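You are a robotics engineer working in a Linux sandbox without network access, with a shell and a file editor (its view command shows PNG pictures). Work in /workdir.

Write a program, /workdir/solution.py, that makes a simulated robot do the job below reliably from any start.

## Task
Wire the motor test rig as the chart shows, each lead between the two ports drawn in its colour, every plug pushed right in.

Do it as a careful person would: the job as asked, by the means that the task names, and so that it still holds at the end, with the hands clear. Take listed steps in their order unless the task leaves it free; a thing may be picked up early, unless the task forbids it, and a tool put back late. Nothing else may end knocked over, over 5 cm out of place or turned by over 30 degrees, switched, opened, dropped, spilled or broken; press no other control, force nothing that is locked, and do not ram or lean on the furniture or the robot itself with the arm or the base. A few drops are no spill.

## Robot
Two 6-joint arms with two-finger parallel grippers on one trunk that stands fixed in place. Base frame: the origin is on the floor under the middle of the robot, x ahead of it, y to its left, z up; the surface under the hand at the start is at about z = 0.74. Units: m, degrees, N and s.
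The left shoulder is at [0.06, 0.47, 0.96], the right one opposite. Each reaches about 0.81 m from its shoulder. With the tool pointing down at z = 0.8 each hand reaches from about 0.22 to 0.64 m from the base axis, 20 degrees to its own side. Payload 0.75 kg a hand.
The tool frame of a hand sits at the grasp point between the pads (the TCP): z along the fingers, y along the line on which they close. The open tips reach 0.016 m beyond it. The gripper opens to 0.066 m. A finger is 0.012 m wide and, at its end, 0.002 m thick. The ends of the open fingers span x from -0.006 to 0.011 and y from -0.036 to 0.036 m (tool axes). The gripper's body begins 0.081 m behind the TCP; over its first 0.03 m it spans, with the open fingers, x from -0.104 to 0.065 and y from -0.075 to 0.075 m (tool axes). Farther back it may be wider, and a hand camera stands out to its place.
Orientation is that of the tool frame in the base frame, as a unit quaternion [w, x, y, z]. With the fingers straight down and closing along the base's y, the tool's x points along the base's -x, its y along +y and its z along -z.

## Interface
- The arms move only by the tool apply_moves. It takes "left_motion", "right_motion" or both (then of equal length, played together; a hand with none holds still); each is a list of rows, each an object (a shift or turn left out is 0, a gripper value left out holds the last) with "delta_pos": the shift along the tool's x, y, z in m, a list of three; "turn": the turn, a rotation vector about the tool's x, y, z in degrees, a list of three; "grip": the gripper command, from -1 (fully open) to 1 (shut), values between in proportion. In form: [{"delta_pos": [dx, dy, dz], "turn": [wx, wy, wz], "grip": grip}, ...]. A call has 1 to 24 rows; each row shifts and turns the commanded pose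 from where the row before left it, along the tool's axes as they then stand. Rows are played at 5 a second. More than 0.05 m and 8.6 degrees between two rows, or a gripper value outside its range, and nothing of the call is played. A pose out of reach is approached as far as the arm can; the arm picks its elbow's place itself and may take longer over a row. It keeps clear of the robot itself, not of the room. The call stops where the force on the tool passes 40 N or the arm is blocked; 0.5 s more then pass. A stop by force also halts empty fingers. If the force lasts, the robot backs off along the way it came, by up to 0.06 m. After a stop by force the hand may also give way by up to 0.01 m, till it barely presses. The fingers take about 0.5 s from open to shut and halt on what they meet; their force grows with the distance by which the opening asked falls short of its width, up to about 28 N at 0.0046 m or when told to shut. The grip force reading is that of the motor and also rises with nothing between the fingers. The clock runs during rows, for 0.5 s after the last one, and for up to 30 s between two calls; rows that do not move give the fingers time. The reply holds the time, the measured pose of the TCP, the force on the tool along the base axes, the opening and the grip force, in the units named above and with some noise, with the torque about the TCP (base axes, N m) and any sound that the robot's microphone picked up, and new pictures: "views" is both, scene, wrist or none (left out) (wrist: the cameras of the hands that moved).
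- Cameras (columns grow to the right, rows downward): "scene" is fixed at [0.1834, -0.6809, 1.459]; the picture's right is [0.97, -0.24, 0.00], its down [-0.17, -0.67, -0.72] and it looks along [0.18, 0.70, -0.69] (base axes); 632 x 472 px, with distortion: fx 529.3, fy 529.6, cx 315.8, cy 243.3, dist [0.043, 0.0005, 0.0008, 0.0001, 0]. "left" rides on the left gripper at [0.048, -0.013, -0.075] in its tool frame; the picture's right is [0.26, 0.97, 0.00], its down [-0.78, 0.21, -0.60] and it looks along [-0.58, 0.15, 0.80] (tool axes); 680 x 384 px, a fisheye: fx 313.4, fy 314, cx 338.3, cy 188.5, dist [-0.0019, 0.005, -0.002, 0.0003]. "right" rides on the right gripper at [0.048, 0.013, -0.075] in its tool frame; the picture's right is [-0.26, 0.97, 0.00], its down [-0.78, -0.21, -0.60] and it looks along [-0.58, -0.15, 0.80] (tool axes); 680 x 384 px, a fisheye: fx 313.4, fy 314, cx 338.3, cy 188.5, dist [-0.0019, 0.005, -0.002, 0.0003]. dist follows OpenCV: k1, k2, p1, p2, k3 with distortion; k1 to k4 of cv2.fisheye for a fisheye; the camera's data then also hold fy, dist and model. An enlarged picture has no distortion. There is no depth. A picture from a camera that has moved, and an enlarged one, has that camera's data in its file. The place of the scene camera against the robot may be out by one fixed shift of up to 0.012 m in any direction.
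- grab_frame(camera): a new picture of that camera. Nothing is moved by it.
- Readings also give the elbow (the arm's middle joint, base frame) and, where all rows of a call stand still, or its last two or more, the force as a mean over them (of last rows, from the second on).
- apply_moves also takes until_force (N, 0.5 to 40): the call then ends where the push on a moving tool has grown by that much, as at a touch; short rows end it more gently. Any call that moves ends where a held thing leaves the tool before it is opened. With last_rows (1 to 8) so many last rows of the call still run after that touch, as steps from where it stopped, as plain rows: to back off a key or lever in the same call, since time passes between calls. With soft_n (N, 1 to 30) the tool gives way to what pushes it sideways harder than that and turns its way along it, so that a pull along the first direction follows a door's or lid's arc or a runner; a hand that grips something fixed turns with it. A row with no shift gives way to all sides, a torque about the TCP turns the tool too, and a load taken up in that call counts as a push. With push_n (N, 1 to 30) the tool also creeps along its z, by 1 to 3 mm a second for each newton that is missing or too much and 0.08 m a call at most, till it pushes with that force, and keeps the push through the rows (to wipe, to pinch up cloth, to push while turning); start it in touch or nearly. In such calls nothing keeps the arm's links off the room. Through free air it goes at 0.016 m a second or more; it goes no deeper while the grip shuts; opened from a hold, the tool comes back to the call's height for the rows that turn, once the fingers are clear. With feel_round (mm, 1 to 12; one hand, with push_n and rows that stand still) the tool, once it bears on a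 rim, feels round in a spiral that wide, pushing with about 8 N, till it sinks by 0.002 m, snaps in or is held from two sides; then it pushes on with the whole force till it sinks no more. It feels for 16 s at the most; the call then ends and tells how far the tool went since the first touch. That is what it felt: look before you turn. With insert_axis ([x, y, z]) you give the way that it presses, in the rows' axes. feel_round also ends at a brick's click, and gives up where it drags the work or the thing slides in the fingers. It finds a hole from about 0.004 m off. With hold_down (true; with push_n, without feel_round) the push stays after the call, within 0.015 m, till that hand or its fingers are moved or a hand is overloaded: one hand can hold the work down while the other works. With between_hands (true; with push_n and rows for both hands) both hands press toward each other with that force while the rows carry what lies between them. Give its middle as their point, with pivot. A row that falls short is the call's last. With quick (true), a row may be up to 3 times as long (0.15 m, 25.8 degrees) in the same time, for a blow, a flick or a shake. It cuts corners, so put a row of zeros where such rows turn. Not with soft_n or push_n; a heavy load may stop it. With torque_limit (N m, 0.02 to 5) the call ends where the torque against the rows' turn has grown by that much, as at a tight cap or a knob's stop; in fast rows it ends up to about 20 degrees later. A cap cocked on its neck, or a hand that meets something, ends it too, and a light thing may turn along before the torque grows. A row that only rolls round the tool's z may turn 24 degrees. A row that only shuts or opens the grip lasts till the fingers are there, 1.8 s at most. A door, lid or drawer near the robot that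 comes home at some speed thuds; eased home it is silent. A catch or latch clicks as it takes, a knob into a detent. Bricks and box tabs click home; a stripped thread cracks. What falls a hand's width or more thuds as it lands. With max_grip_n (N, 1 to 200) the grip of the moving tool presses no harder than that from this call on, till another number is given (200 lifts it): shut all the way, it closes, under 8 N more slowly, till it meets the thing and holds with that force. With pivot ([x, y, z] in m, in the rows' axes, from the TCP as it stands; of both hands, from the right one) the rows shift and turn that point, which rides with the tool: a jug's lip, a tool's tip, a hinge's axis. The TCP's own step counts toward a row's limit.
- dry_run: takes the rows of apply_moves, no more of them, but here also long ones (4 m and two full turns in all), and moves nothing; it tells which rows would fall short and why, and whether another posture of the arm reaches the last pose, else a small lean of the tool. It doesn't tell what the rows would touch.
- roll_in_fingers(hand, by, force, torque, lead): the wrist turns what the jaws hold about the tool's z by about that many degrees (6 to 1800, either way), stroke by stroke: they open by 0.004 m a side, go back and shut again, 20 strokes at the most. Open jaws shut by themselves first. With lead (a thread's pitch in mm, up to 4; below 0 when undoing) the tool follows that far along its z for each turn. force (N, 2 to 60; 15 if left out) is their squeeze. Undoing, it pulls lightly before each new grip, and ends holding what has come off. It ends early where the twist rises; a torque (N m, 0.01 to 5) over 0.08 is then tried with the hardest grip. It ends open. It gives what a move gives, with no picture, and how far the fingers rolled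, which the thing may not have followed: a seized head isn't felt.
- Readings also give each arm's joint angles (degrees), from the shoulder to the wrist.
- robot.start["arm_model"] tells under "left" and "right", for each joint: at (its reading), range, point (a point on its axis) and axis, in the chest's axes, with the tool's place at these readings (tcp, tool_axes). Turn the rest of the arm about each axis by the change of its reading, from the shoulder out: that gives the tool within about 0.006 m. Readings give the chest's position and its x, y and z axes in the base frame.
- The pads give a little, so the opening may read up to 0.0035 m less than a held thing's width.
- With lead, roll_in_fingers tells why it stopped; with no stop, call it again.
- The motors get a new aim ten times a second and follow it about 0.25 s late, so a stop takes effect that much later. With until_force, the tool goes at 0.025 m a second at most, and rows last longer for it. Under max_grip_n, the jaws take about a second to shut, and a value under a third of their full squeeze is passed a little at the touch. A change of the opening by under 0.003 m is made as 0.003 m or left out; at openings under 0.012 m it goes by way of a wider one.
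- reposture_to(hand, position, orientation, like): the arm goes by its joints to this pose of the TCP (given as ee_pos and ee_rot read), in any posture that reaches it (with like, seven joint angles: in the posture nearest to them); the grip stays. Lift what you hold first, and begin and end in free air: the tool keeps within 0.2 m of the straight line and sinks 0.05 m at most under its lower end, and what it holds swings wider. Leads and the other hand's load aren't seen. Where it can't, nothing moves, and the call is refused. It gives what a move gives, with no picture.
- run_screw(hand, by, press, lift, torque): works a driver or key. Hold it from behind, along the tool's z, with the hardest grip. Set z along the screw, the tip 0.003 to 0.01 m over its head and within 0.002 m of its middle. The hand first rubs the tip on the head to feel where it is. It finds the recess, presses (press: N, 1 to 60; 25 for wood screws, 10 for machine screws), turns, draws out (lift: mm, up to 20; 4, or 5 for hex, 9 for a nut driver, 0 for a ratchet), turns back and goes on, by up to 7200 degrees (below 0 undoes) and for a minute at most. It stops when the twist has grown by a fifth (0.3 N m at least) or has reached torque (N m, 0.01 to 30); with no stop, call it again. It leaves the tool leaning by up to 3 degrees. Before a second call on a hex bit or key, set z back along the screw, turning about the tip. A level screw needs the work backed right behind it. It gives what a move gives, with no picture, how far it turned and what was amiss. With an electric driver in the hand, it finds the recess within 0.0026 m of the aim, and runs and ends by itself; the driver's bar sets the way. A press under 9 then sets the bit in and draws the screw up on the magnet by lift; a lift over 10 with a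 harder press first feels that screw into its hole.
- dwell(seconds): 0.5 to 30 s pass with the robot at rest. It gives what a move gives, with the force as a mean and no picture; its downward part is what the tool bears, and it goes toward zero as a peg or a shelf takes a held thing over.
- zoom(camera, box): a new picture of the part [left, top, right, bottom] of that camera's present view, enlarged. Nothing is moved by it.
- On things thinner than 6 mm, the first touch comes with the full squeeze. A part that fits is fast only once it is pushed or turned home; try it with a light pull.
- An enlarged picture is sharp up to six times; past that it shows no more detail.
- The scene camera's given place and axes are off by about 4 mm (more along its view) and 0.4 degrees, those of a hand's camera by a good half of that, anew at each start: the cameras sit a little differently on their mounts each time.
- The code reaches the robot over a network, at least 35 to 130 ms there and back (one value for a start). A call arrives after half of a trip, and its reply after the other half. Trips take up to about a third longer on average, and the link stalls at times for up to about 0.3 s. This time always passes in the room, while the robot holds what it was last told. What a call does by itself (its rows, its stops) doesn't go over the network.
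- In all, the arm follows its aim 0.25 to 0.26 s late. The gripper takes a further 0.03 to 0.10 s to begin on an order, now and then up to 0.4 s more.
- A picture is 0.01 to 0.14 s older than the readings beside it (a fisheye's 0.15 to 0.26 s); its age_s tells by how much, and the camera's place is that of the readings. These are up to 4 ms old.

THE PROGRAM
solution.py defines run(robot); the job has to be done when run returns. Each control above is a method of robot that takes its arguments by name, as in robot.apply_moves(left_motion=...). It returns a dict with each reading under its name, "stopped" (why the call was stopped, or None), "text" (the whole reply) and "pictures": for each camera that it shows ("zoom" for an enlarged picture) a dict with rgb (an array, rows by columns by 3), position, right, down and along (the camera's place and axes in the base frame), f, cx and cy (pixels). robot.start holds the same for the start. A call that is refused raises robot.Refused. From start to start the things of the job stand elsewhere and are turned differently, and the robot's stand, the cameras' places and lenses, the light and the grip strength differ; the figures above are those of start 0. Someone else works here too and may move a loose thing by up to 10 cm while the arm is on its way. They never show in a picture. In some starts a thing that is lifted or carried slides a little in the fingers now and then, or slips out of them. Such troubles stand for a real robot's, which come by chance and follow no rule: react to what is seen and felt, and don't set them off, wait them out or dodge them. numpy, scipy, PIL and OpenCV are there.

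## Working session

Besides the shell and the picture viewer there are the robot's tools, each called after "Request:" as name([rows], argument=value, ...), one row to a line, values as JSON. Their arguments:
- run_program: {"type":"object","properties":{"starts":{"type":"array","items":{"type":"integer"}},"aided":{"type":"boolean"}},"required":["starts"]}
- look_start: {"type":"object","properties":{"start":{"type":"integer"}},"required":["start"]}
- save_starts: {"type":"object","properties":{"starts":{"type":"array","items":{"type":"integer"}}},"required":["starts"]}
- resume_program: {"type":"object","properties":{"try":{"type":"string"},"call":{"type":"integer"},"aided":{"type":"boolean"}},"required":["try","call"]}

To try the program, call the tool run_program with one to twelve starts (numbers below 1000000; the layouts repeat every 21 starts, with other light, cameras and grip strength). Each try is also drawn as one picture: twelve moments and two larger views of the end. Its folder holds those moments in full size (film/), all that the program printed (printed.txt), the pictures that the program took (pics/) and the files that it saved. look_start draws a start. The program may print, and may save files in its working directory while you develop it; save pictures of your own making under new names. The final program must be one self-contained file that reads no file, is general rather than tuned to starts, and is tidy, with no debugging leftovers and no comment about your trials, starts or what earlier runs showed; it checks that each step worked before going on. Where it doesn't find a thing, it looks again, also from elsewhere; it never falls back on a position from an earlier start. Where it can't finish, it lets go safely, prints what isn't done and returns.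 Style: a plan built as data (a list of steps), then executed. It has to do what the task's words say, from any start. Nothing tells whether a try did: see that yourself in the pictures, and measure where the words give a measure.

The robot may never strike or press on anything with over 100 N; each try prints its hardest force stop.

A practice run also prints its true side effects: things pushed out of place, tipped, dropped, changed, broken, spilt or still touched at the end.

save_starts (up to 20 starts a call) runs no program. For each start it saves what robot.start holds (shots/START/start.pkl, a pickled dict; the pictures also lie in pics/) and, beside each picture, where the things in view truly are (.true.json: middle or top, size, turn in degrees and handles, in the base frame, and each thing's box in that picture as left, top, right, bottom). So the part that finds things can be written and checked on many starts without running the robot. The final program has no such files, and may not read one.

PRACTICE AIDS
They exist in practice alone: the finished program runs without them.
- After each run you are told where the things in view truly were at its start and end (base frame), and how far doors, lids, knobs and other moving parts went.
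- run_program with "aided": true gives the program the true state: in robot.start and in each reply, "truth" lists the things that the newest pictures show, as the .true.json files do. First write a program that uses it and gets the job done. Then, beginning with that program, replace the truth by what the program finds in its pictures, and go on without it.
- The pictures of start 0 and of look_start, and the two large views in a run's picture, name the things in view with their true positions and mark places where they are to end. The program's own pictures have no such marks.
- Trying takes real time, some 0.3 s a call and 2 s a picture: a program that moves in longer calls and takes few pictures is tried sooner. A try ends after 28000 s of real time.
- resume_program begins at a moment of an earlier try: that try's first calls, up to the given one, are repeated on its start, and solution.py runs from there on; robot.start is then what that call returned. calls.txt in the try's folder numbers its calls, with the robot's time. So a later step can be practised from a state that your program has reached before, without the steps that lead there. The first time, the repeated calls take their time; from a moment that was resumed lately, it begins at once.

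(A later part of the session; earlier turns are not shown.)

```bash
cd /workdir && sed -n 1,420p src/e_job.py
```

```text
# ---------------------------------------------------------------- the job

TRAVEL_HEIGHT = TABLE + 0.105
CARRY_HEIGHT = TABLE + 0.085
HOIST_HEIGHT = TABLE + 0.42  # a lead that is held here hangs clear of the table
LANDING_REACH = 0.06  # how far beyond the robot's middle an arm can let down a hanging plug
PAD = np.array([0.003, 0.0, 0.0125])  # the spot of the pads that should lie on the plug's axis
WORK_OPENING = 0.022
EMPTY_OPENING = 0.002  # fingers that have shut further than this hold nothing
SLEEVE_OPENING = 0.006
FLAT_OPENINGS = (0.0085, 0.012)  # of fingers that are shut on a plug's sides
EDGEWISE_OPENINGS = (0.014, 0.0165)  # and across its diagonal
ENTERED = 0.0038  # depth from which a pin is surely in the hole and not on its rim
FLUSH, CATCH = 0.0007, 0.0025  # gaps to the panel: up to which a plug is home, from which it has to snap in anew
# Forces in the order tried: until a plug snaps in, after that, and to get it out.
PUSHES, LAST_PUSHES, PULLS = (13, 16, 16, 19, 22, 25), (18, 22, 25), (-7, -10, -13, -16)
PUSH_WAY = X - 0.2 * Z  # aimed a little down, since a hand that pushes tends to climb
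SURE, LIKELY, GLIMPSED = 0.7, 0.55, 0.35  # scores of a sighting
BEARABLE = 2.0  # cost up to which a plug goes to its port without being laid down on the way
ATTEMPTS = 24

# What the hands keep clear of, as boxes in the rig's frame: the rig's cases, the motor,
# the chart, and whatever stands to the right of the table.
OBSTACLES = (((0, -0.265, 0), (0.3, 0.34, 0.092)), ((0.01, -0.11, 0), (0.3, 0.11, 0.107)),
             ((0.03, -0.222, 0), (0.08, -0.174, 0.16)), ((0.1, -0.265, 0), (0.4, 0.34, 0.5)),
             ((-1, -2, -1), (1, -0.59, 1)))

# Views of the ports: distance from the panels, to the arm's own side, over the table; yaw and pitch.
NEAR_VIEWS = ((0.16, 0.12, 0.16, -10, 26), (0.15, 0.2, 0.15, -20, 20), (0.11, 0.14, 0.11, -35, 20),
              (0.1, 0.08, 0.11, 20, 25))

# Ways to grip: where along the plug, height of the fingertips over its underside, opening
# on the way down. The later ones get past cords and plugs that lie beside or across it.
STYLES = ((-0.002, 0.0025, 0.024), (-0.007, 0.0025, 0.021), (0.003, 0.0025, 0.021),
          (-0.002, 0.005, 0.019), (-0.009, 0.005, 0.019), (0.006, 0.005, 0.019))
# For a plug in a port: by its body, and round its sleeve, so that the fingers bear on the body's rear.
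BODY_STYLE, SLEEVE_STYLE = (-0.002, 0.0005, 0.024), (-0.023, -0.002, 0.022)


@dataclass
class Grip:
    cost: float
    arm: Arm = None
    pitch: float = 20.0
    roll: float = 0.0
    style: tuple = STYLES[0]

    def pose_on(self, plug):
        """The tool's pose for taking the plug."""
        spot, clearance, opening = self.style
        dip = np.clip(-np.degrees(np.arcsin(plug[2, 0])), -15, 15)
        points, upright = hand_points(opening - 0.004), pose(axes=leaning(self.pitch - dip))
        lift = clearance - BODY_HALF_WIDTH - placed(upright, points)[:, 2].min()
        upright = shifted(upright, [-placed(upright, PAD)[0], 0, lift])
        tool = pose(placed(plug, X * spot), about(Z, heading_of(plug)) @ about(X, self.roll)) @ upright
        return shifted(tool, Z * max(0, TABLE + 0.001 - placed(tool, points)[:, 2].min()))


def hand_points(opening):
    """Points on the outside of the fingers and the gripper's body, in the tool frame."""
    finger = [(x, opening / 2 + thickness, z) for z, *xs, thickness in FINGER_SECTIONS for x in xs]
    body = [(x, y, -0.081) for x in np.linspace(-0.104, 0.065, 7) for y in (0.0, 0.04, 0.075)]
    points = np.array(finger + body)
    return np.r_[points, points * [1, -1, 1]]


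def depth_in_fingers(points, opening):
    """How deep the deepest of these points (tool frame) lies in the fingers or between them."""
    x, y, z = points.T
    front, back, thickness = (np.interp(z, FINGER_SECTIONS[:, 0], column) for column in FINGER_SECTIONS.T[1:])
    return np.min([x - front, back - x, opening / 2 + thickness - np.abs(y), FINGER_SECTIONS[-1, 0] - z], 0).max()


def usual_hold(pitch):
    """A plug's pose in the tool frame when it is gripped as intended."""
    return inverse(Grip(0, pitch=pitch).pose_on(lying(0, 0, 0))) @ lying(0, 0, 0)


def levelled(hold):
    """The hold with the plug turned about its pin so that its sides face the fingers."""
    return hold @ pose(axes=about(X, np.degrees(np.arctan2(hold[1, 2], hold[1, 1]))))


def lying(x, y, heading):
    return pose([x, y, TABLE + BODY_HALF_WIDTH], about(Z, heading))


def over(tool, height):
    return shifted(tool, Z * (height - tool[2, 3]))


class Job:
    def __init__(self, robot):
        self.robot = robot
        self.arms = Arm(robot, "left"), Arm(robot, "right")
        self.rig = Rig(self.arms)
        self.wiring = {}  # colour -> its two ports
        self.loose = {colour: [] for colour in COLOURS}  # poses of the plugs seen on the table
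        self.last_place = {}  # colour -> where to begin a search
        self.seated = set()  # ports whose plug is right in
        self.doubtful = set()  # ports in which there may be a plug that is not right in
        self.snapped = set()  # ports whose plug has been heard to snap in
        self.remedies = Counter()  # port -> how often its plug has been found not to be right in
        self.fresh_starts = Counter()  # colour -> how often its first plug has been pulled out again
        self.working = None
        self.hold = None  # pose of the plug in the working hand, in the tool frame
        self.taken_at = None  # the tool's pose when it took that plug, if that was off the table
        self.clutter = None  # round the place that was last looked at
        self.resting_map = None  # of a place where a held plug could be put back
        self.tried = []  # place and style of each grip so far on the present lead
        self.laid = []  # places at which its plugs have been laid so far
        self.undisturbed = set()  # ports that have been checked since a plug was last handled

    # ---- getting about

    def park(self, arm):
        self.travel(arm, pose([0.33, max(0.4 * arm.side, self.rig.state[1] - 0.49), TABLE + 0.24], leaning(0)))

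    def stand_clear(self, arm):
        if arm.opening < FULL_OPENING - 0.004:
            self.release(arm)
        self.park(arm)

    def use(self, arm):
        """Make room for this arm by parking the other."""
        if self.working is not arm:
            self.park(self.arms[arm is self.arms[0]])
            self.working = arm

    def travel(self, arm, target, height=TRAVEL_HEIGHT):
        """Go up, across in front of the rig, and down to the target."""
        start, rig = arm.tool, self.rig.frame
        ends = [over(tool, max(height, tool[2, 3])) for tool in (start, target)]
        if arm.adrift:
            arm.move(ends[0], step=0.012)
            arm.settle_command()
            start = ends[0]
        if distance(start, target) < 0.03 and np.linalg.norm(difference(target, start)[3:]) < 0.2:
            return arm.move(target)
        depths = [placed(inverse(rig), tool[:3, 3])[0] + 0.06 for tool in ends]
        across = ends
        if max(depths) > 0.05 and abs(start[1, 3] - target[1, 3]) > 0.06:
            across = [shifted(tool, -rig[:3, 0] * max(depth, 0)) for tool, depth in zip(ends, depths)]
        posture = arm.posture(target)
        if posture is not None and abs(posture[5] - arm.angles[5]) > 2:
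            middle = (across[0][:3, 3] + across[1][:3, 3]) / 2
            across = [across[0], pose(middle, arm.true_pose((posture + arm.angles) / 2)[:3, :3]), across[1]]
        way = [start, ends[0], *across, ends[1], target]
        arm.move(*[b for a, b in zip(way, way[1:]) if np.abs(difference(b, a)).max() > 0.002])

    def crowding(self, tool, opening):
        """How deep the hand would reach into an obstacle or a seated plug."""
        points = placed(inverse(self.rig.frame) @ tool, hand_points(opening))
        depths = [np.minimum(points - low, high - points).min(1).max() for low, high in OBSTACLES]
        if self.seated:
            plugs = [(-along, -PORT_ACROSS[port], PORT_HEIGHT - TABLE)
                     for port in self.seated for along in (0.006, 0.016, 0.026, 0.036)]
            depths.append(depth_in_fingers(placed(inverse(tool) @ self.rig.frame, plugs), opening) + BODY_HALF_WIDTH)
        return max(depths)

    def with_room(self, tool, margin):
        """The pose, moved up and back as far as the open hand needs to have that much room."""
        for _ in range(20):
            if self.crowding(tool, FULL_OPENING) > -margin:
                tool = shifted(tool, [-0.004, 0, 0.006])
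        return tool

    def effort(self, arm, tool):
        """The cost of working at this pose: the arm's strain and the hand's nearness to the rig."""
        crowding = self.crowding(tool, WORK_OPENING)
        return np.inf if crowding > 0 else arm.strain(tool) + max(0, crowding + 0.006) / 0.003

    # ---- looking

    def find_camera(self, arm):
        """Find where the hand's camera truly sits against the fingers."""
        self.use(arm)
        for y in (0.34, 0.26, 0.18, 0.3, 0.22, 0.12):
            self.travel(arm, pose([0.34, y * arm.side, TABLE + 0.12], leaning(-10)))
            shift = camera_offset(arm.look(placed(arm.tool, [0, 0, 0.005]), 0.052))
            if shift is not None:
                arm.mount = shifted(arm.given_mount, shift)
                return
        raise Setback(f"the {arm.name} camera does not show its fingers clearly")

    def calibrate(self, arm):
        """Learn the rig's place and the arm's errors from one view of all ports and some near ones."""
        before = self.rig.state.copy(), self.rig.covariance.copy()
        for y, yaw in ((0.06, 0), (0.16, -15), (0.04, 15), (0.25, 0), (0.1, -5)):
            self.travel(arm, pose([0.33, y * arm.side, TABLE + 0.18], about(Z, yaw * arm.side) @ leaning(32)))
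            if len(self.rig.observe(arm, arm.look())) >= 5:
                counts = []
                for back, aside, height, turn, pitch in NEAR_VIEWS:
                    place = [self.rig.state[0] - back, aside * arm.side, TABLE + height]
                    self.travel(arm, pose(place, about(Z, turn * arm.side) @ leaning(pitch)))
                    counts.append(len(self.rig.observe(arm, arm.look())))
                if sorted(counts)[1] >= 3:
                    return
            self.rig.adopt(arm, np.r_[before[0], np.zeros(6)])
            self.rig.covariance = before[1]
        raise Setback(f"the {arm.name} camera does not find the ports")

    def read_chart(self):
        """Point a hand at the chart and note which ports each colour joins."""
        arm = self.working
        middle = placed(self.rig.frame @ CHART, [0, 0, 0])
        for y, height, pitch in ((0.08, 0.22, 79), (0.14, 0.27, 68), (0.03, 0.18, 84), (0.2, 0.2, 72)):
            place = np.array([0.34, y * arm.side, TABLE + height])
            yaw = np.degrees(np.arctan2(middle[1] - place[1], middle[0] - place[0] + 0.07))
            self.travel(arm, pose(place, about(Z, yaw) @ leaning(pitch)))
            self.wiring = wiring_on_chart(arm.look(middle, 0.22), self.rig.frame @ CHART)
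            if self.wiring:
                return
        raise Setback("the chart cannot be read")

    def empty_ports(self):
        return sorted(set(range(len(PORTS))) - self.seated - self.doubtful)

    def free_spots(self, view, spots):
        """Those spots whose line of sight meets neither the rig nor a seated plug."""
        to_rig, free = inverse(self.rig.frame), []
        eye = placed(to_rig, view.eye)
        for spot in spots:
            place = placed(to_rig, spot)
            crossing = eye + (place - eye) * np.clip(-eye[0] / (place - eye)[0], 0, 1)
            if place[0] > -0.004 and any(-0.268 < y < 0.343 for y in (place[1], crossing[1])):
                continue
            plugs = [placed(self.rig.port(i), -X * BODY_HALF_LENGTH) - view.eye for i in self.seated]
            if all(np.linalg.norm(np.cross(plug, unit(spot - view.eye))) > 0.014 for plug in plugs):
                free.append(spot)
        return free

    def look_down(self, point, arms=None):
        """A view of the table round a point, or None if no hand gets there."""
        options = []
        for arm, pitch, yaw in itertools.product(arms or self.arms, (5, -5, 15, 25), (0, 25)):
            axes = pose(axes=about(Z, -yaw * arm.side) @ leaning(pitch))
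            ahead = arm.mount[:3, 3] + 0.225 * unit(np.array([-0.42, -0.13 * np.sign(arm.mount[1, 3]), 1]))
            tool = shifted(axes, [point[0], point[1], TABLE] - placed(axes, ahead))
            tool = over(tool, max(tool[2, 3], TRAVEL_HEIGHT))
            cost = arm.strain(tool) + abs(pitch - 5) / 30 + yaw / 40 + 0.3 * (arm is not self.working)
            options.append((cost + 6 * ramp(self.crowding(tool, FULL_OPENING), -0.02, -0.002), arm, tool))
        cost, arm, tool = min(options, key=lambda option: option[0])
        if cost > 5:
            return None
        self.use(arm)
        self.travel(arm, tool)
        if arm.opening < FULL_OPENING - 0.004:
            arm.grip(FULL_OPENING)
        view = arm.look(np.array([point[0] + 0.01, point[1], TABLE]), 0.115)
        self.rig.observe(arm, view, self.empty_ports())
        return view

    def note_plugs(self, point, colours, least=SURE):
        """Look at the table round a point and note the plugs of these colours there."""
        view = self.look_down(point)
        if view and len(colours) == 1:
            self.clutter = self.resting_map = Clutter(view, point)
        for colour in colours if view else ():
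            found = find_plugs(view, colour, self.free_spots(view, plug_spots(view, colour, point, 0.17)))
            found = [plug.pose for plug in found if plug.score > least]
            self.loose[colour] = found + [
                old for old in self.loose[colour]
                if not view.shows(placed(old, [X * 0.035, -X * 0.035]), 0.05).all()
                and all(distance(old, new) > 0.012 for new in found)]

    def survey(self):
        for y in np.arange(0.46, -0.4, -0.12):
            self.note_plugs([self.rig.state[0] - 0.11, y], COLOURS)

    def search(self, colour, radius=np.inf):
        """Look over the table, outwards from where the lead last was, until a loose plug shows."""
        face, middle = self.rig.state[:2]
        start = self.last_place.get(colour, np.array([face - 0.1, middle]))[:2]
        if self.loose[colour]:
            start = np.mean([plug[:2, 3] for plug in self.loose[colour]], 0)
        points = [(face - back, middle + y) for back in (0.07, 0.19) for y in np.arange(-0.48, 0.55, 0.125)]
        points += [(face + 0.05, middle + y) for y in (0.42, -0.35)]
        points = sorted((point for point in points if np.linalg.norm(point - start) < radius),
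                        key=lambda point: np.linalg.norm(point - start))
        for least, count in ((SURE, 2), (LIKELY, len(points))):
            for point in [(np.clip(start[0], 0.3, face - 0.07), start[1])] + points[:count]:
                self.note_plugs(point, [colour], least)
                if self.loose[colour]:
                    return

    def look_closely(self, arm, colour, plug):
        """Find again, from close by, the plug that was last seen at that pose: its pose now, or None."""
        view = arm.look(plug[:3, 3], 0.07)
        self.rig.observe(arm, view, self.empty_ports())
        self.clutter = Clutter(view, plug[:3, 3])
        spots = self.free_spots(view, plug_spots(view, colour, plug[:3, 3], 0.09))
        found = find_plugs(view, colour, spots, [Sighting(plug, 0.7)])
        likely = [each.pose for each in found if each.score > LIKELY]
        return min(likely, key=lambda each: distance(each, plug), default=None)

    def look_at_hold(self, arm):
        return arm.look(placed(arm.tool @ self.hold, 0.005 * X), 0.036)

    def measure_hold(self, colour, view):
        """Fit the held plug to the picture, further off if it has slid in the fingers; returns the score."""
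        roll, spread = 0, (0.0015, 0.0005, 0.0015, 0.02, 0.06, 0.02)
        if view.opening > EDGEWISE_OPENINGS[0]:
            roll, spread = 45, (0.0015, 0.001, 0.001, 0.12, 0.04, 0.04)

        def fitted(along, up, tilt):
            slid = pose([along, 0, up], about(Y, tilt) @ about(X, roll))
            return fit_plug(view, colour, view.tool @ levelled(self.hold) @ slid, spread)

        best = fitted(0, 0, 0)
        if best.score < 0.6:
            for slide in itertools.product((-0.004, 0, 0.004), (-0.003, 0, 0.003), (-10, 0, 10)):
                other = fitted(*slide)
                if other.score > best.score + 0.05:
                    best = other
        if best.score > GLIMPSED:
            self.hold = inverse(view.tool) @ best.pose
        return best.score

    # ---- taking and laying down

    def seat_pose(self, port, hold, roll, gap=0.0):
        """The tool's pose with the held plug in line with the port, short of home by the gap."""
        return self.rig.port(port) @ pose(-X * (BODY_HALF_LENGTH + gap), about(X, roll)) @ inverse(levelled(hold))

    def best_roll(self, arm, port, hold):
        """(cost, degrees) of the least awkward turn about the pin for going into the port."""
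        return min((self.effort(arm, self.seat_pose(port, hold, roll)) + (roll / 20) ** 2, roll)
                   for roll in np.arange(0, 25, 6) * -arm.side)

    def server(self, port):
        """The best grip for a plug that is in the port."""
        options = [(self.best_roll(arm, port, usual_hold(20)), arm) for arm in self.arms]
        return min((Grip(cost, arm, roll=roll) for (cost, roll), arm in options), key=lambda grip: grip.cost)

    def best_grip(self, plug, port=None):
        """The best way to take the plug; if a port is given, so that it can go straight in there."""
        options = [Grip(np.inf)]
        least = 0 if port is None else self.server(port).cost
        for arm, pitch in itertools.product(self.arms, (15, 20, 25, 30) + ((-10, 0, 10) if port is None else ())):
            cost = ((pitch - 20) / 15) ** 2 + (0 if port is None else self.best_roll(arm, port, usual_hold(pitch))[0])
            for roll in (0, -8, 8) if cost < np.inf else ():
                grip = Grip(cost - least + abs(roll) / 8, arm, pitch, roll)
                grip.cost += self.effort(arm, grip.pose_on(plug))
                options.append(grip)
        return min(options, key=lambda grip: grip.cost)

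    def tried_at(self, plug):
        return [style for place, style in self.tried if distance(place, plug) < 0.008]

    def best_style(self, grip, plug):
        """(drawback, style) of the style of grip that is least hindered and has not been tried there."""
        def drawback(style):
            spot, clearance, opening = style
            covered = self.clutter.share(plug, (spot - 0.007, spot + 0.007), (0.0095, opening / 2 + 0.004))
            crowded = self.crowding(replace(grip, style=style).pose_on(plug), opening) + 0.003
            repeats = sum(0.3 + (style == other) for other in self.tried_at(plug))
            return (covered * (6 if clearance < 0.004 else 3) + 0.15 * STYLES.index(style) + repeats
                    + max(crowded, 0) / 0.002)

        return min((drawback(style), style) for style in STYLES)

    def forget(self, colour, plug):
        self.loose[colour] = [other for other in self.loose[colour] if distance(other, plug) > 0.011]

    def approach(self, grip, colour, plug):
        """Bring the hand over the plug, following it if it has moved; returns its pose as seen from there."""
        self.use(grip.arm)
        for _ in range(3):
            self.forget(colour, plug)
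            self.last_place[colour] = plug[:3, 3]
            above = shifted(grip.pose_on(plug), 0.05 * Z - 0.01 * plug[:3, 0])
            self.travel(grip.arm, self.with_room(above, 0.006))
            expected, plug = plug, self.look_closely(grip.arm, colour, plug)
            if plug is None:
                self.tried.append((expected, None))
                raise Setback(f"the {colour} plug is not where it was seen")
            self.forget(colour, plug)
            if distance(plug, expected) < 0.012 and plug[:3, 0] @ expected[:3, 0] > 0.97:
                grip.style = self.best_style(grip, plug)[1]
                self.tried.append((plug, grip.style))
                return plug
            if self.effort(grip.arm, grip.pose_on(plug)) > BEARABLE:
                break
        self.loose[colour].append(plug)
        self.tried.append((plug, None))
        raise Setback(f"the {colour} plug has moved")

    def straddle(self, grip, colour, plug):
        """Come down on the plug from just above it; returns the pose it will have in the fingers as they close."""
        arm, tool = grip.arm, grip.pose_on(plug)
        self.undisturbed.clear()
        self.taken_at = None
        arm.move(shifted(tool, 0.028 * Z), step=0.012, opening=grip.style[2])
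        arm.move(shifted(tool, 0.011 * Z), step=0.008)
        view, spread = arm.look(plug[:3, 3], 0.036), (0.003, 0.003, 0.002, 0.1, 0.05, 0.06)
        between = fit_plug(view, colour, plug, spread, (0.004, 0.003, 0.002, 0.001, 0.0007))
        if between.score < 0.4:
            raise Setback(f"the {colour} plug is not between the fingers")
        if overlaid_share(view, colour, between.pose) > 0.1 and len(self.tried_at(plug)) < len(STYLES):
            self.tried += [(plug, style) for style in STYLES]
            raise Setback(f"a cord lies over the {colour} plug")
        tool = grip.pose_on(between.pose)
        for _ in range(2):
            arm.move(tool, step=0.005, free=False)
            if distance(tool, arm.tool) < 0.0018:
                break
        hold = inverse(arm.tool) @ between.pose
        return pose(hold[:3, 3] * [1, 0, 1], rotation(Y * np.arctan2(hold[2, 0], -hold[0, 0])) @ leaning(0))

    def grasp(self, grip, colour, plug):
        """Shut the fingers on the plug's body, and on nothing else."""
        arm, hold = grip.arm, self.straddle(grip, colour, plug)
        arm.grip(0)
        if not any(low < arm.opening < high for low, high in (FLAT_OPENINGS, EDGEWISE_OPENINGS)):
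            raise Setback(f"the fingers closed to {arm.opening * 1000:.1f} mm on the {colour} plug")
        self.hold = hold
        if arm.opening > EDGEWISE_OPENINGS[0] and self.measure_hold(colour, self.look_at_hold(arm)) < 0.65:
            self.hold = None
            raise Setback(f"a cord may be pinched with the {colour} plug")
```

```bash
cd /workdir && sed -n 421,822p src/e_job.py; cat src/f_plan.py
```

```text
    def pick(self, grip, colour, plug):
        """Take the plug off the table, drawing it out backwards if a cord may lie over its pin."""
        arm, plug = grip.arm, self.approach(grip, colour, plug)
        self.grasp(grip, colour, plug)
        self.taken_at = arm.tool
        way = [shifted(arm.tool, 0.004 * Z)]
        if self.clutter.share(plug, (0.004, 0.042), (0.0095, 0.016)) > 0.07:
            drawn = shifted(way[0], -0.04 * unit(plug[:3, 0] * [1, 1, 0]))
            way += [drawn] if self.effort(arm, drawn) < 2 else []
        arm.move(*way, over(way[-1], TABLE + 0.055), step=0.01)
        if arm.opening < EMPTY_OPENING:
            raise Setback(f"the {colour} plug has slipped out of the fingers")
        if self.measure_hold(colour, self.look_at_hold(arm)) < LIKELY:
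            raise Snag(f"the {colour} plug is not seen clearly in the fingers")

    def release(self, arm):
        """Open the fingers and lift the hand clear."""
        self.hold = None
        clear = shifted(arm.tool, 0.022 * (Z - arm.tool[:3, 2]))
        arm.move(clear, step=0.011, opening=max(WORK_OPENING, arm.opening + 0.004))
        clear = self.with_room(clear, 0.003)
        if distance(clear, arm.tool) > 0.006:
            arm.move(clear)
        arm.grip(FULL_OPENING)

    def lay_down(self, arm, colour, place):
        """Lay the held plug on the table at that pose."""
        self.laid.append(place)
        tool = place @ inverse(levelled(self.hold))
        low = placed(tool, hand_points(WORK_OPENING))[:, 2].min()
        self.set_down(arm, colour, shifted(tool, Z * max(0, TABLE + 0.002 - low)))

    def set_down(self, arm, colour, tool):
        """Let go of the held plug with the tool at that pose, which is reached from above."""
        plug = tool @ self.hold
        self.travel(arm, shifted(tool, 0.02 * Z), CARRY_HEIGHT)
        arm.move(tool, step=0.006, free=False)
        self.release(arm)
        self.loose[colour].append(plug)

    def clear_place(self, headings, cost_of, but=None):
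        """The best place for a plug on the resting map, heeding all leads but one; `cost_of` rates it for the arms."""
        clutter = self.resting_map
        places = [lying(*(clutter.middle + spot[:2]), heading) for spot in grid(X, Y, 0.05, 0.1, 0.0125)
                  for heading in headings]
        costs = [12 * clutter.round_plug(place, but) + 4 * np.linalg.norm(place[:2, 3] - clutter.middle)
                 + abs(heading_of(place)) / 90 + 4 * ramp(place[0, 3] - self.rig.state[0], -0.13, -0.05)
                 + sum(ramp(distance(place, earlier), 0.06, 0.02) for earlier in self.laid) for place in places]
        best_cost, best = np.inf, None
        for i in np.argsort(costs):
            if costs[i] < best_cost:
                cost = costs[i] + cost_of(places[i])
                if cost < best_cost:
                    best_cost, best = cost, places[i]
        if best is None:
            raise Setback("there is no place to lay the plug down")
        return best

    def map_table(self, arm, y):
        """Make a new resting map, well in front of the rig."""
        middle = np.array([max(self.rig.state[0] - 0.18, 0.325), y])
        view = self.look_down(middle, [arm]) or self.look_down(middle)
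        if not view:
            raise Setback("no hand gets a view of the table there")
        self.resting_map = Clutter(view, middle)

    def near_edge(self, place):
        """From 0 to 1, how near a place is to the front edge of the table."""
        return ramp(place[0, 3] - self.rig.state[0], -0.175, -0.235)

    def cramping(self, arm, port, other_port):
        """The cost of beginning a lead at this port if the arm can hardly lay its free end towards the other."""
        here, there = (arm.side * self.rig.port(each)[1, 3] for each in (port, other_port))
        return 4 * ramp(here + LANDING_REACH, 0.1, 0.04) * (there < here)

    def landing_for(self, arm, colour, port, taker_port):
        """A clear place for the free plug of a lead whose other plug this arm takes to the port.

        It is on the side of the taker's port, and changes sides each time the lead is laid out afresh.
        """
        here, there = (self.rig.port(each)[1, 3] for each in (port, taker_port))
        side, taker = np.sign(there - here) * (-1) ** self.fresh_starts[colour], self.server(taker_port).arm
        middle = self.rig.state[1]
        self.map_table(arm, arm.side * max(arm.side * np.clip(here + 0.15 * side, middle - 0.38, middle + 0.38), 0))

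        def cost_of(place):
            apart = side * (place[1, 3] - here)
            return (min(self.effort(taker, Grip(0).pose_on(place)), 3) + 6 * self.near_edge(place)
                    + 3 * ramp(apart, 0.1, 0) + 9 * ramp(apart, 0.21, 0.3)
                    + 9 * ramp(abs(place[1, 3] - middle), 0.4, 0.44)
                    + 9 * ramp(-arm.side * place[1, 3], LANDING_REACH, LANDING_REACH + 0.04))

        return self.clear_place([65 * side], cost_of, but=colour)

    def hanging(self, arm, place, height):
        """A pose of long reach from which the held lead, which leaves its plug backwards, hangs over the place."""
        outwards = max(arm.side * place[1], -LANDING_REACH) - 0.03
        farthest = min(0.41 - 0.04 * ramp(outwards, -0.05, -0.09), self.rig.state[0] - 0.09)
        axes = about(Z, -35 * arm.side) @ leaning(33 + 34 * ramp(outwards, 0.1, -0.08))
        return pose([np.clip(place[0] + 0.03, 0.33, farthest), arm.side * outwards, height], axes)

    def hoist(self, arm, colour, landing, towards):
        """Lift the held lead clear of all others and lay it on top of them, from the landing towards a side."""
        start, end = arm.tool[:2, 3], landing[:2, 3]
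        self.loose[colour], self.last_place[colour] = [], start
        self.travel(arm, self.hanging(arm, start, TABLE + 0.24), TABLE + 0.14)
        arm.move(self.hanging(arm, start, HOIST_HEIGHT), self.hanging(arm, end, HOIST_HEIGHT), step=0.022)
        self.last_place[colour] = end
        arm.move(self.hanging(arm, end, TABLE + 0.34), self.hanging(arm, end + [0, 0.08 * towards], TABLE + 0.22),
                 step=0.018)

    def pass_across(self, grip, colour, plug, taker):
        """Lay the lead out afresh, with this plug at a clear place where the taker can grip it."""
        arm = grip.arm
        self.map_table(arm, 0.15 * arm.side * (taker is arm))

        def cost_of(place):
            swung = lying(*place[:2, 3], -60 * arm.side)  # as its cord may turn it
            return (self.effort(arm, grip.pose_on(place)) / 2 + self.effort(taker, Grip(0).pose_on(place))
                    + min(self.effort(taker, Grip(0).pose_on(swung)), 2.5) / 2 + 2 * self.near_edge(place))

        place = self.clear_place([0], cost_of, but=colour)
        self.pick(grip, colour, plug)
        self.hoist(arm, colour, shifted(place, [0.03, 0.1 * arm.side, 0]), -arm.side)
        self.lay_down(arm, colour, place)
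        self.loose[colour], self.last_place[colour] = [], place[:2, 3]

    def move_over(self, grip, colour, plug, port):
        """Move the free plug of a half-wired lead to a clear place from which it can go to the port."""
        taker, anchor = self.server(port).arm, self.rig.port(sum(self.wiring[colour]) - port)
        y = 0.0 if taker is not grip.arm else taker.side * max(taker.side * self.rig.port(port)[1, 3], 0.05)
        heading = np.clip(heading_of(plug), -75, 75)  # to which its cord will swing it back

        def cost_of(place):
            return (self.effort(grip.arm, grip.pose_on(place)) / 2 + 9 * ramp(distance(place, anchor), 0.28, 0.36)
                    + 2 * min(self.effort(taker, Grip(0).pose_on(lying(*place[:2, 3], heading))), 5))

        self.map_table(grip.arm, y)
        place = self.clear_place((heading, heading / 2), cost_of, but=colour)
        self.pick(grip, colour, plug)
        self.lay_down(grip.arm, colour, place)

    # ---- plugging in

    def tip_in_port(self, arm, colour, port):
        return placed(inverse(self.rig.port(port)) @ arm.tool @ self.hold, pin_tip(colour))

    def check_hold(self, arm, colour, port):
        """The turn about the pin with which to go in, provided the plug sits well enough for that."""
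        cost, roll = self.best_roll(arm, port, self.hold)
        along, height = placed(inverse(levelled(self.hold)), PAD)[::2]
        if cost > 4 * BEARABLE or height > 0.005 or not -0.0115 < along < 0.008:
            raise Setback(f"the {colour} plug sits badly in the fingers")
        return roll

    def look_at_pin(self, arm, colour, port):
        """Measure the held plug and the port's ring in one picture; returns whether the ring showed."""
        view = arm.look(placed(arm.tool @ self.hold, 0.008 * X), 0.036)
        if self.measure_hold(colour, view) <= GLIMPSED:
            raise Snag(f"the {colour} plug is not seen in the fingers")
        return bool(self.rig.observe(arm, view, [port], plug_solids(view.eye, view.tool @ self.hold, colour, 0.003)))

    def line_up(self, arm, colour, port, roll):
        """Bring the pin's tip to just before the middle of the port, by sight."""
        ring_seen = False
        for gap in (0.014, 0.006) + (0.003,) * 5:
            arm.move(self.seat_pose(port, self.hold, roll, pin_size(colour)[0] + gap), step=0.006)
            ring_seen |= self.look_at_pin(arm, colour, port)
            self.check_hold(arm, colour, port)
            miss = np.linalg.norm(self.tip_in_port(arm, colour, port)[1:])
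            if gap < 0.01 and ring_seen and miss < 0.0016 - 0.15 * gap:
                return

    def enter(self, arm, colour, port, roll):
        """Put the pin's tip into the port, feeling round if it meets the rim; returns whether it is in."""
        axes, tip, length = self.rig.frame[:3, :3], placed(self.hold, pin_tip(colour)), pin_size(colour)[0]
        self.doubtful.add(port)
        self.snapped.discard(port)
        arm.push([self.seat_pose(port, self.hold, roll, length - 0.008)], tip, 3 * axes[:, 0])
        for radius, force in ((0.002, 6), (0.003, 9), (0.005, 9)):
            if self.tip_in_port(arm, colour, port)[0] < ENTERED:
                middle = self.seat_pose(port, self.hold, roll, length - 0.003)
                circle = [shifted(middle, axes @ about(X, 45 * i) @ Y * radius) for i in range(11)]
                arm.push(circle + [middle], tip, force * axes[:, 0])
        return self.tip_in_port(arm, colour, port)[0] >= ENTERED

    def rock(self, arm, colour, port, roll, force):
        """Change the push along the pin (below 0, a pull), rocking the plug a little so that it does not bind."""
        pivot = self.rig.port(port) @ pose(0.005 * X)
        seat = inverse(pivot) @ self.seat_pose(port, self.hold, roll, 0.002)
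        turns = [about(about(X, 45 * i) @ Y, 1.7) for i in range(11)] + [np.eye(3)]
        arm.heard = ""
        try:
            arm.push([pivot @ pose(axes=turn) @ seat for turn in turns], placed(self.hold, pin_tip(colour)),
                     force * self.rig.frame[:3, :3] @ PUSH_WAY)
        finally:
            if "snap" in arm.heard:
                self.snapped.add(port)

    def ease_off(self, arm, colour):
        arm.push([arm.tool], placed(self.hold, pin_tip(colour)), 0 * X)

    def push_home(self, arm, colour, port, roll):
        """Push until the plug snaps in, then on to its stop, and let go; it is checked by sight afterwards."""
        force = 0
        for firmer in PUSHES:
            if port not in self.snapped:
                force = firmer
                self.rock(arm, colour, port, roll, force)
        for firmer in LAST_PUSHES if port in self.snapped else ():
            self.rock(arm, colour, port, roll, max(force, firmer))
            if self.tip_in_port(arm, colour, port)[0] > pin_size(colour)[0] - 0.0002:
                break
        self.ease_off(arm, colour)
        self.release(arm)

    def push_again(self, grip, colour, port, plug):
        self.grasp(grip, colour, plug)
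        self.push_home(grip.arm, colour, port, grip.roll)

    def push_from_behind(self, grip, colour, port, plug):
        """Push on the rear of the plug's body, which needs no friction of the pads."""
        self.hold = self.straddle(replace(grip, style=SLEEVE_STYLE), colour, plug) @ pose(-0.002 * X)
        grip.arm.grip(SLEEVE_OPENING)
        self.push_home(grip.arm, colour, port, grip.roll)

    def plug_in_again(self, grip, colour, port, plug):
        self.unplug(grip, colour, port, plug)
        self.plug_in(grip.arm, colour, port)

    def unplug(self, grip, colour, port, plug):
        self.grasp(grip, colour, plug)
        for force in PULLS:
            self.rock(grip.arm, colour, port, grip.roll, force)
            if self.tip_in_port(grip.arm, colour, port)[0] < pin_size(colour)[0] - 0.003:
                break
        self.ease_off(grip.arm, colour)
        self.draw_back(grip.arm, colour, port)

    def plug_in(self, arm, colour, port):
        roll = self.check_hold(arm, colour, port)
        self.travel(arm, self.seat_pose(port, self.hold, roll, pin_size(colour)[0] + 0.022), CARRY_HEIGHT)
        for _ in range(2):
            self.line_up(arm, colour, port, roll)
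            if self.enter(arm, colour, port, roll):
                return self.push_home(arm, colour, port, roll)
            self.draw_back(arm, colour, port)
        raise Setback(f"the {colour} plug does not go in")

    def draw_back(self, arm, colour, port):
        """Draw the held plug straight back, clear of the port."""
        depth = self.tip_in_port(arm, colour, port)[0]
        arm.move(shifted(arm.tool, -self.rig.frame[:3, 0] * (depth + 0.016)), step=0.004, free=False)
        self.doubtful.discard(port)

    def inspect(self, colour, port):
        """Look at the port from above: the grip for the plug in it and the plug's pose, or None."""
        grip = self.server(port)
        if grip.arm is not self.working:
            cost, roll = self.best_roll(self.working, port, usual_hold(20))
            grip = Grip(cost, self.working, roll=roll) if cost < grip.cost + 0.5 else grip
        self.use(grip.arm)
        for back in (0.0, 0.02):
            home = self.rig.port(port) @ pose(-X * BODY_HALF_LENGTH)
            tool = shifted(grip.pose_on(home), 0.04 * Z - (0.012 + back) * X)
            if distance(tool, grip.arm.tool) > 0.018 or grip.arm.adrift:
                self.travel(grip.arm, tool, CARRY_HEIGHT)
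            view = grip.arm.look(home[:3, 3], 0.05)
            self.rig.observe(grip.arm, view, self.empty_ports() + [port], plug_solids(view.eye, home, colour, 0.003))
            home = self.rig.port(port) @ pose(-X * BODY_HALF_LENGTH)
            spread = (0.003, 0.0015, 0.0007, 0.2, 0.02, 0.02)
            best = max((fit_plug(view, colour, home @ pose(-X * gap, about(X, roll)), spread)
                        for gap in (0, 0.005, 0.01) for roll in (0, 22, -22, 45)), key=lambda fit: fit.score)
            if best.score > 0.45:
                return replace(grip, style=BODY_STYLE), best.pose
        return None

    def make_sure(self, colour, port):
        """A plug is right in if it was heard to snap and is seen to be flush; any other is put right."""
        found = self.inspect(colour, port)
        if not found:
            return self.doubtful.discard(port)
        grip, plug = found
        gap = -placed(inverse(self.rig.port(port)), plug[:3, 3])[0] - BODY_HALF_LENGTH
        if gap > CATCH:
            self.snapped.discard(port)
        if port in self.snapped and gap < FLUSH * min(1 + self.remedies[port] / 2, 2.5):
            self.doubtful.discard(port)
            self.seated.add(port)
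            return self.undisturbed.add(port)
        remedy = (self.push_again, self.push_from_behind, self.plug_in_again)[self.remedies[port] % 3]
        self.remedies[port] += 1
        remedy(grip, colour, port, plug)

    def start_afresh(self, colour, port, open_port):
        """The free plug cannot be had: pull the other one out and lay the whole lead out again."""
        self.seated.remove(port)
        self.doubtful.add(port)
        self.fresh_starts[colour] += 1
        landing = self.landing_for(self.server(port).arm, colour, port, open_port)
        found = self.inspect(colour, port)
        if found:
            grip, plug = found
            self.unplug(grip, colour, port, plug)
            self.lay_out_and_plug_in(grip.arm, colour, port, landing)

    def lay_out_and_plug_in(self, arm, colour, port, landing):
        self.laid.append(landing)
        self.hoist(arm, colour, landing, np.sign(self.rig.port(port)[1, 3] - landing[1, 3]))
        self.plug_in(arm, colour, port)

    def recover(self, colour, setbacks):
        """After these setbacks in a row, put down what the working hand holds, and lift the hand."""
        arm = self.working
        if self.hold is not None and arm.opening < EMPTY_OPENING:
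            self.hold, self.loose[colour], self.last_place[colour] = None, [], arm.tool[:2, 3]
        if self.hold is not None and len(setbacks) < 4:
            port = min(self.wiring[colour], key=lambda port: distance(self.rig.port(port), arm.tool))
            depth, across, up = self.tip_in_port(arm, colour, port)
            if depth > -0.012 and np.hypot(across, up) < 0.02:
                if depth > 0.006 or len(setbacks) > 1:
                    return self.release(arm)
                self.draw_back(arm, colour, port)
            self.put_down(arm, colour, setbacks)
        elif arm.opening < FULL_OPENING - 0.004:
            self.release(arm)

    def put_down(self, arm, colour, setbacks):
        """Lay the held plug at a clear place; if it is caught, where it was taken or else right under the hand."""
        snags = sum(isinstance(setback, Snag) for setback in setbacks)
        plug = arm.tool @ self.hold
        if len(setbacks) > 2 or snags > 1:
            self.lay_down(arm, colour, lying(min(plug[0, 3], self.rig.state[0] - 0.07), plug[1, 3], heading_of(plug)))
        elif (snags or len(setbacks) > 1) and self.taken_at is not None:
            self.set_down(arm, colour, shifted(self.taken_at, 0.002 * Z))
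        else:
            hold, headings = inverse(levelled(self.hold)), np.linspace(0, heading_of(plug), 4)
            self.lay_down(arm, colour, self.clear_place(headings, lambda place: self.effort(arm, place @ hold)))

    def first_end(self, colour):
        """Take a plug of a loose lead into one of its ports, or the lead one stage towards them."""
        ports = self.wiring[colour]
        self.search(colour)
        plugs = sorted(self.loose[colour], key=lambda plug: -plug[1, 3])
        if not plugs:
            raise Setback(f"no loose {colour} plug is seen")
        options = []
        for plug, port in itertools.product(plugs, ports + (None,)):
            grip = self.best_grip(plug, port)
            if grip.cost < (BEARABLE if port is not None else np.inf):
                left_one = plug is plugs[0] if len(plugs) > 1 else None
                suited = left_one == (port == ports[0] if port is not None else grip.arm.side == 1)
                cost = grip.cost + self.best_style(grip, plug)[0] + 0.5 * (not suited)
                cost += 3 + 0.3 * len(self.tried) if port is None else self.cramping(grip.arm, port, sum(ports) - port)
                options.append((cost, grip, plug, port))
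        if not options:
            self.loose[colour] = []
            raise Setback(f"the {colour} plugs lie where they cannot be gripped")
        _, grip, plug, port = min(options, key=lambda option: option[0])
        if port is None:
            return self.pass_across(grip, colour, plug, min(map(self.server, ports), key=lambda each: each.cost).arm)
        landing = self.landing_for(grip.arm, colour, port, sum(ports) - port)
        self.pick(grip, colour, plug)
        self.lay_out_and_plug_in(grip.arm, colour, port, landing)

    def second_end(self, colour, port):
        """Take the free plug of a half-wired lead into the port, or one stage towards it."""
        self.search(colour, 0.2)
        for plug in self.loose[colour]:
            direct, other = self.best_grip(plug, port), self.best_grip(plug)
            if direct.cost < BEARABLE and self.best_style(direct, plug)[0] < 2:
                self.pick(direct, colour, plug)
                return self.plug_in(direct.arm, colour, port)
            if other.cost < 2 * BEARABLE and self.best_style(other, plug)[0] < 2:
                return self.move_over(other, colour, plug, port)
        self.start_afresh(colour, sum(self.wiring[colour]) - port, port)

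    def wire(self, colour):
        """See to it that both plugs of the lead are right in their ports."""
        ports, setbacks = set(self.wiring[colour]), []
        self.doubtful |= ports & self.seated - self.undisturbed
        self.seated -= self.doubtful
        self.tried, self.laid = [], []
        for attempt in range(ATTEMPTS + 4):
            try:
                if setbacks:
                    self.recover(colour, setbacks)
                    setbacks = []
                if ports <= self.seated or attempt >= ATTEMPTS:
                    break
                if ports & self.doubtful:
                    self.make_sure(colour, min(ports & self.doubtful))
                elif ports & self.seated:
                    self.second_end(colour, min(ports - self.seated))
                else:
                    self.first_end(colour)
            except (Setback, self.robot.Refused) as setback:
                print(f"{colour} lead: {setback}")
                setbacks.append(setback)
        if not ports <= self.seated:
            raise Setback(f"the {colour} lead is not wired")
# ---------------------------------------------------------------- the plan

def lead_order(job):
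    """The order of the leads in which the fewest loose plugs come to lie under finished leads."""
    def covers(first, later):
        left, right = (job.rig.port(port)[1, 3] for port in job.wiring[first])
        return sum(ramp(max(plug[1, 3] - left, right - plug[1, 3]), 0.04, 0) for plug in job.loose[later]) ** 2

    cover = {pair: covers(*pair) for pair in itertools.permutations(job.wiring, 2)}
    return min(itertools.permutations(job.wiring),
               key=lambda order: sum(cover[pair] for pair in itertools.combinations(order, 2)))


def execute(robot, step, tries=1):
    """Carry out a step, which is an action and its arguments; returns whether it worked."""
    action, *arguments = step
    for _ in range(tries):
        try:
            action(*arguments)
            return True
        except (Setback, robot.Refused) as setback:
            print(f"{action.__name__}: {setback}")
    return False


def run(robot):
    job = Job(robot)
    left, right = job.arms
    preparation = [(job.find_camera, right), (job.calibrate, right), (job.find_camera, left), (job.calibrate, left),
                   (job.read_chart,), (job.survey,)]
    prepared = all(execute(robot, step, tries=3) for step in preparation)
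    if prepared:
        wiring = [(job.wire, colour) for colour in lead_order(job)]
        checks = [(job.wire, colour) for colour in sorted(job.wiring, key=job.wiring.get)]
        for step in wiring + 3 * checks:
            execute(robot, step)
    for step in [(job.stand_clear, left), (job.stand_clear, right)]:
        execute(robot, step, tries=3)
    undone = [colour for colour in COLOURS if not prepared or not job.seated.issuperset(job.wiring[colour])]
    print(f"Not done: the leads {', '.join(undone)}." if undone else "All leads are wired as the chart shows.")
```

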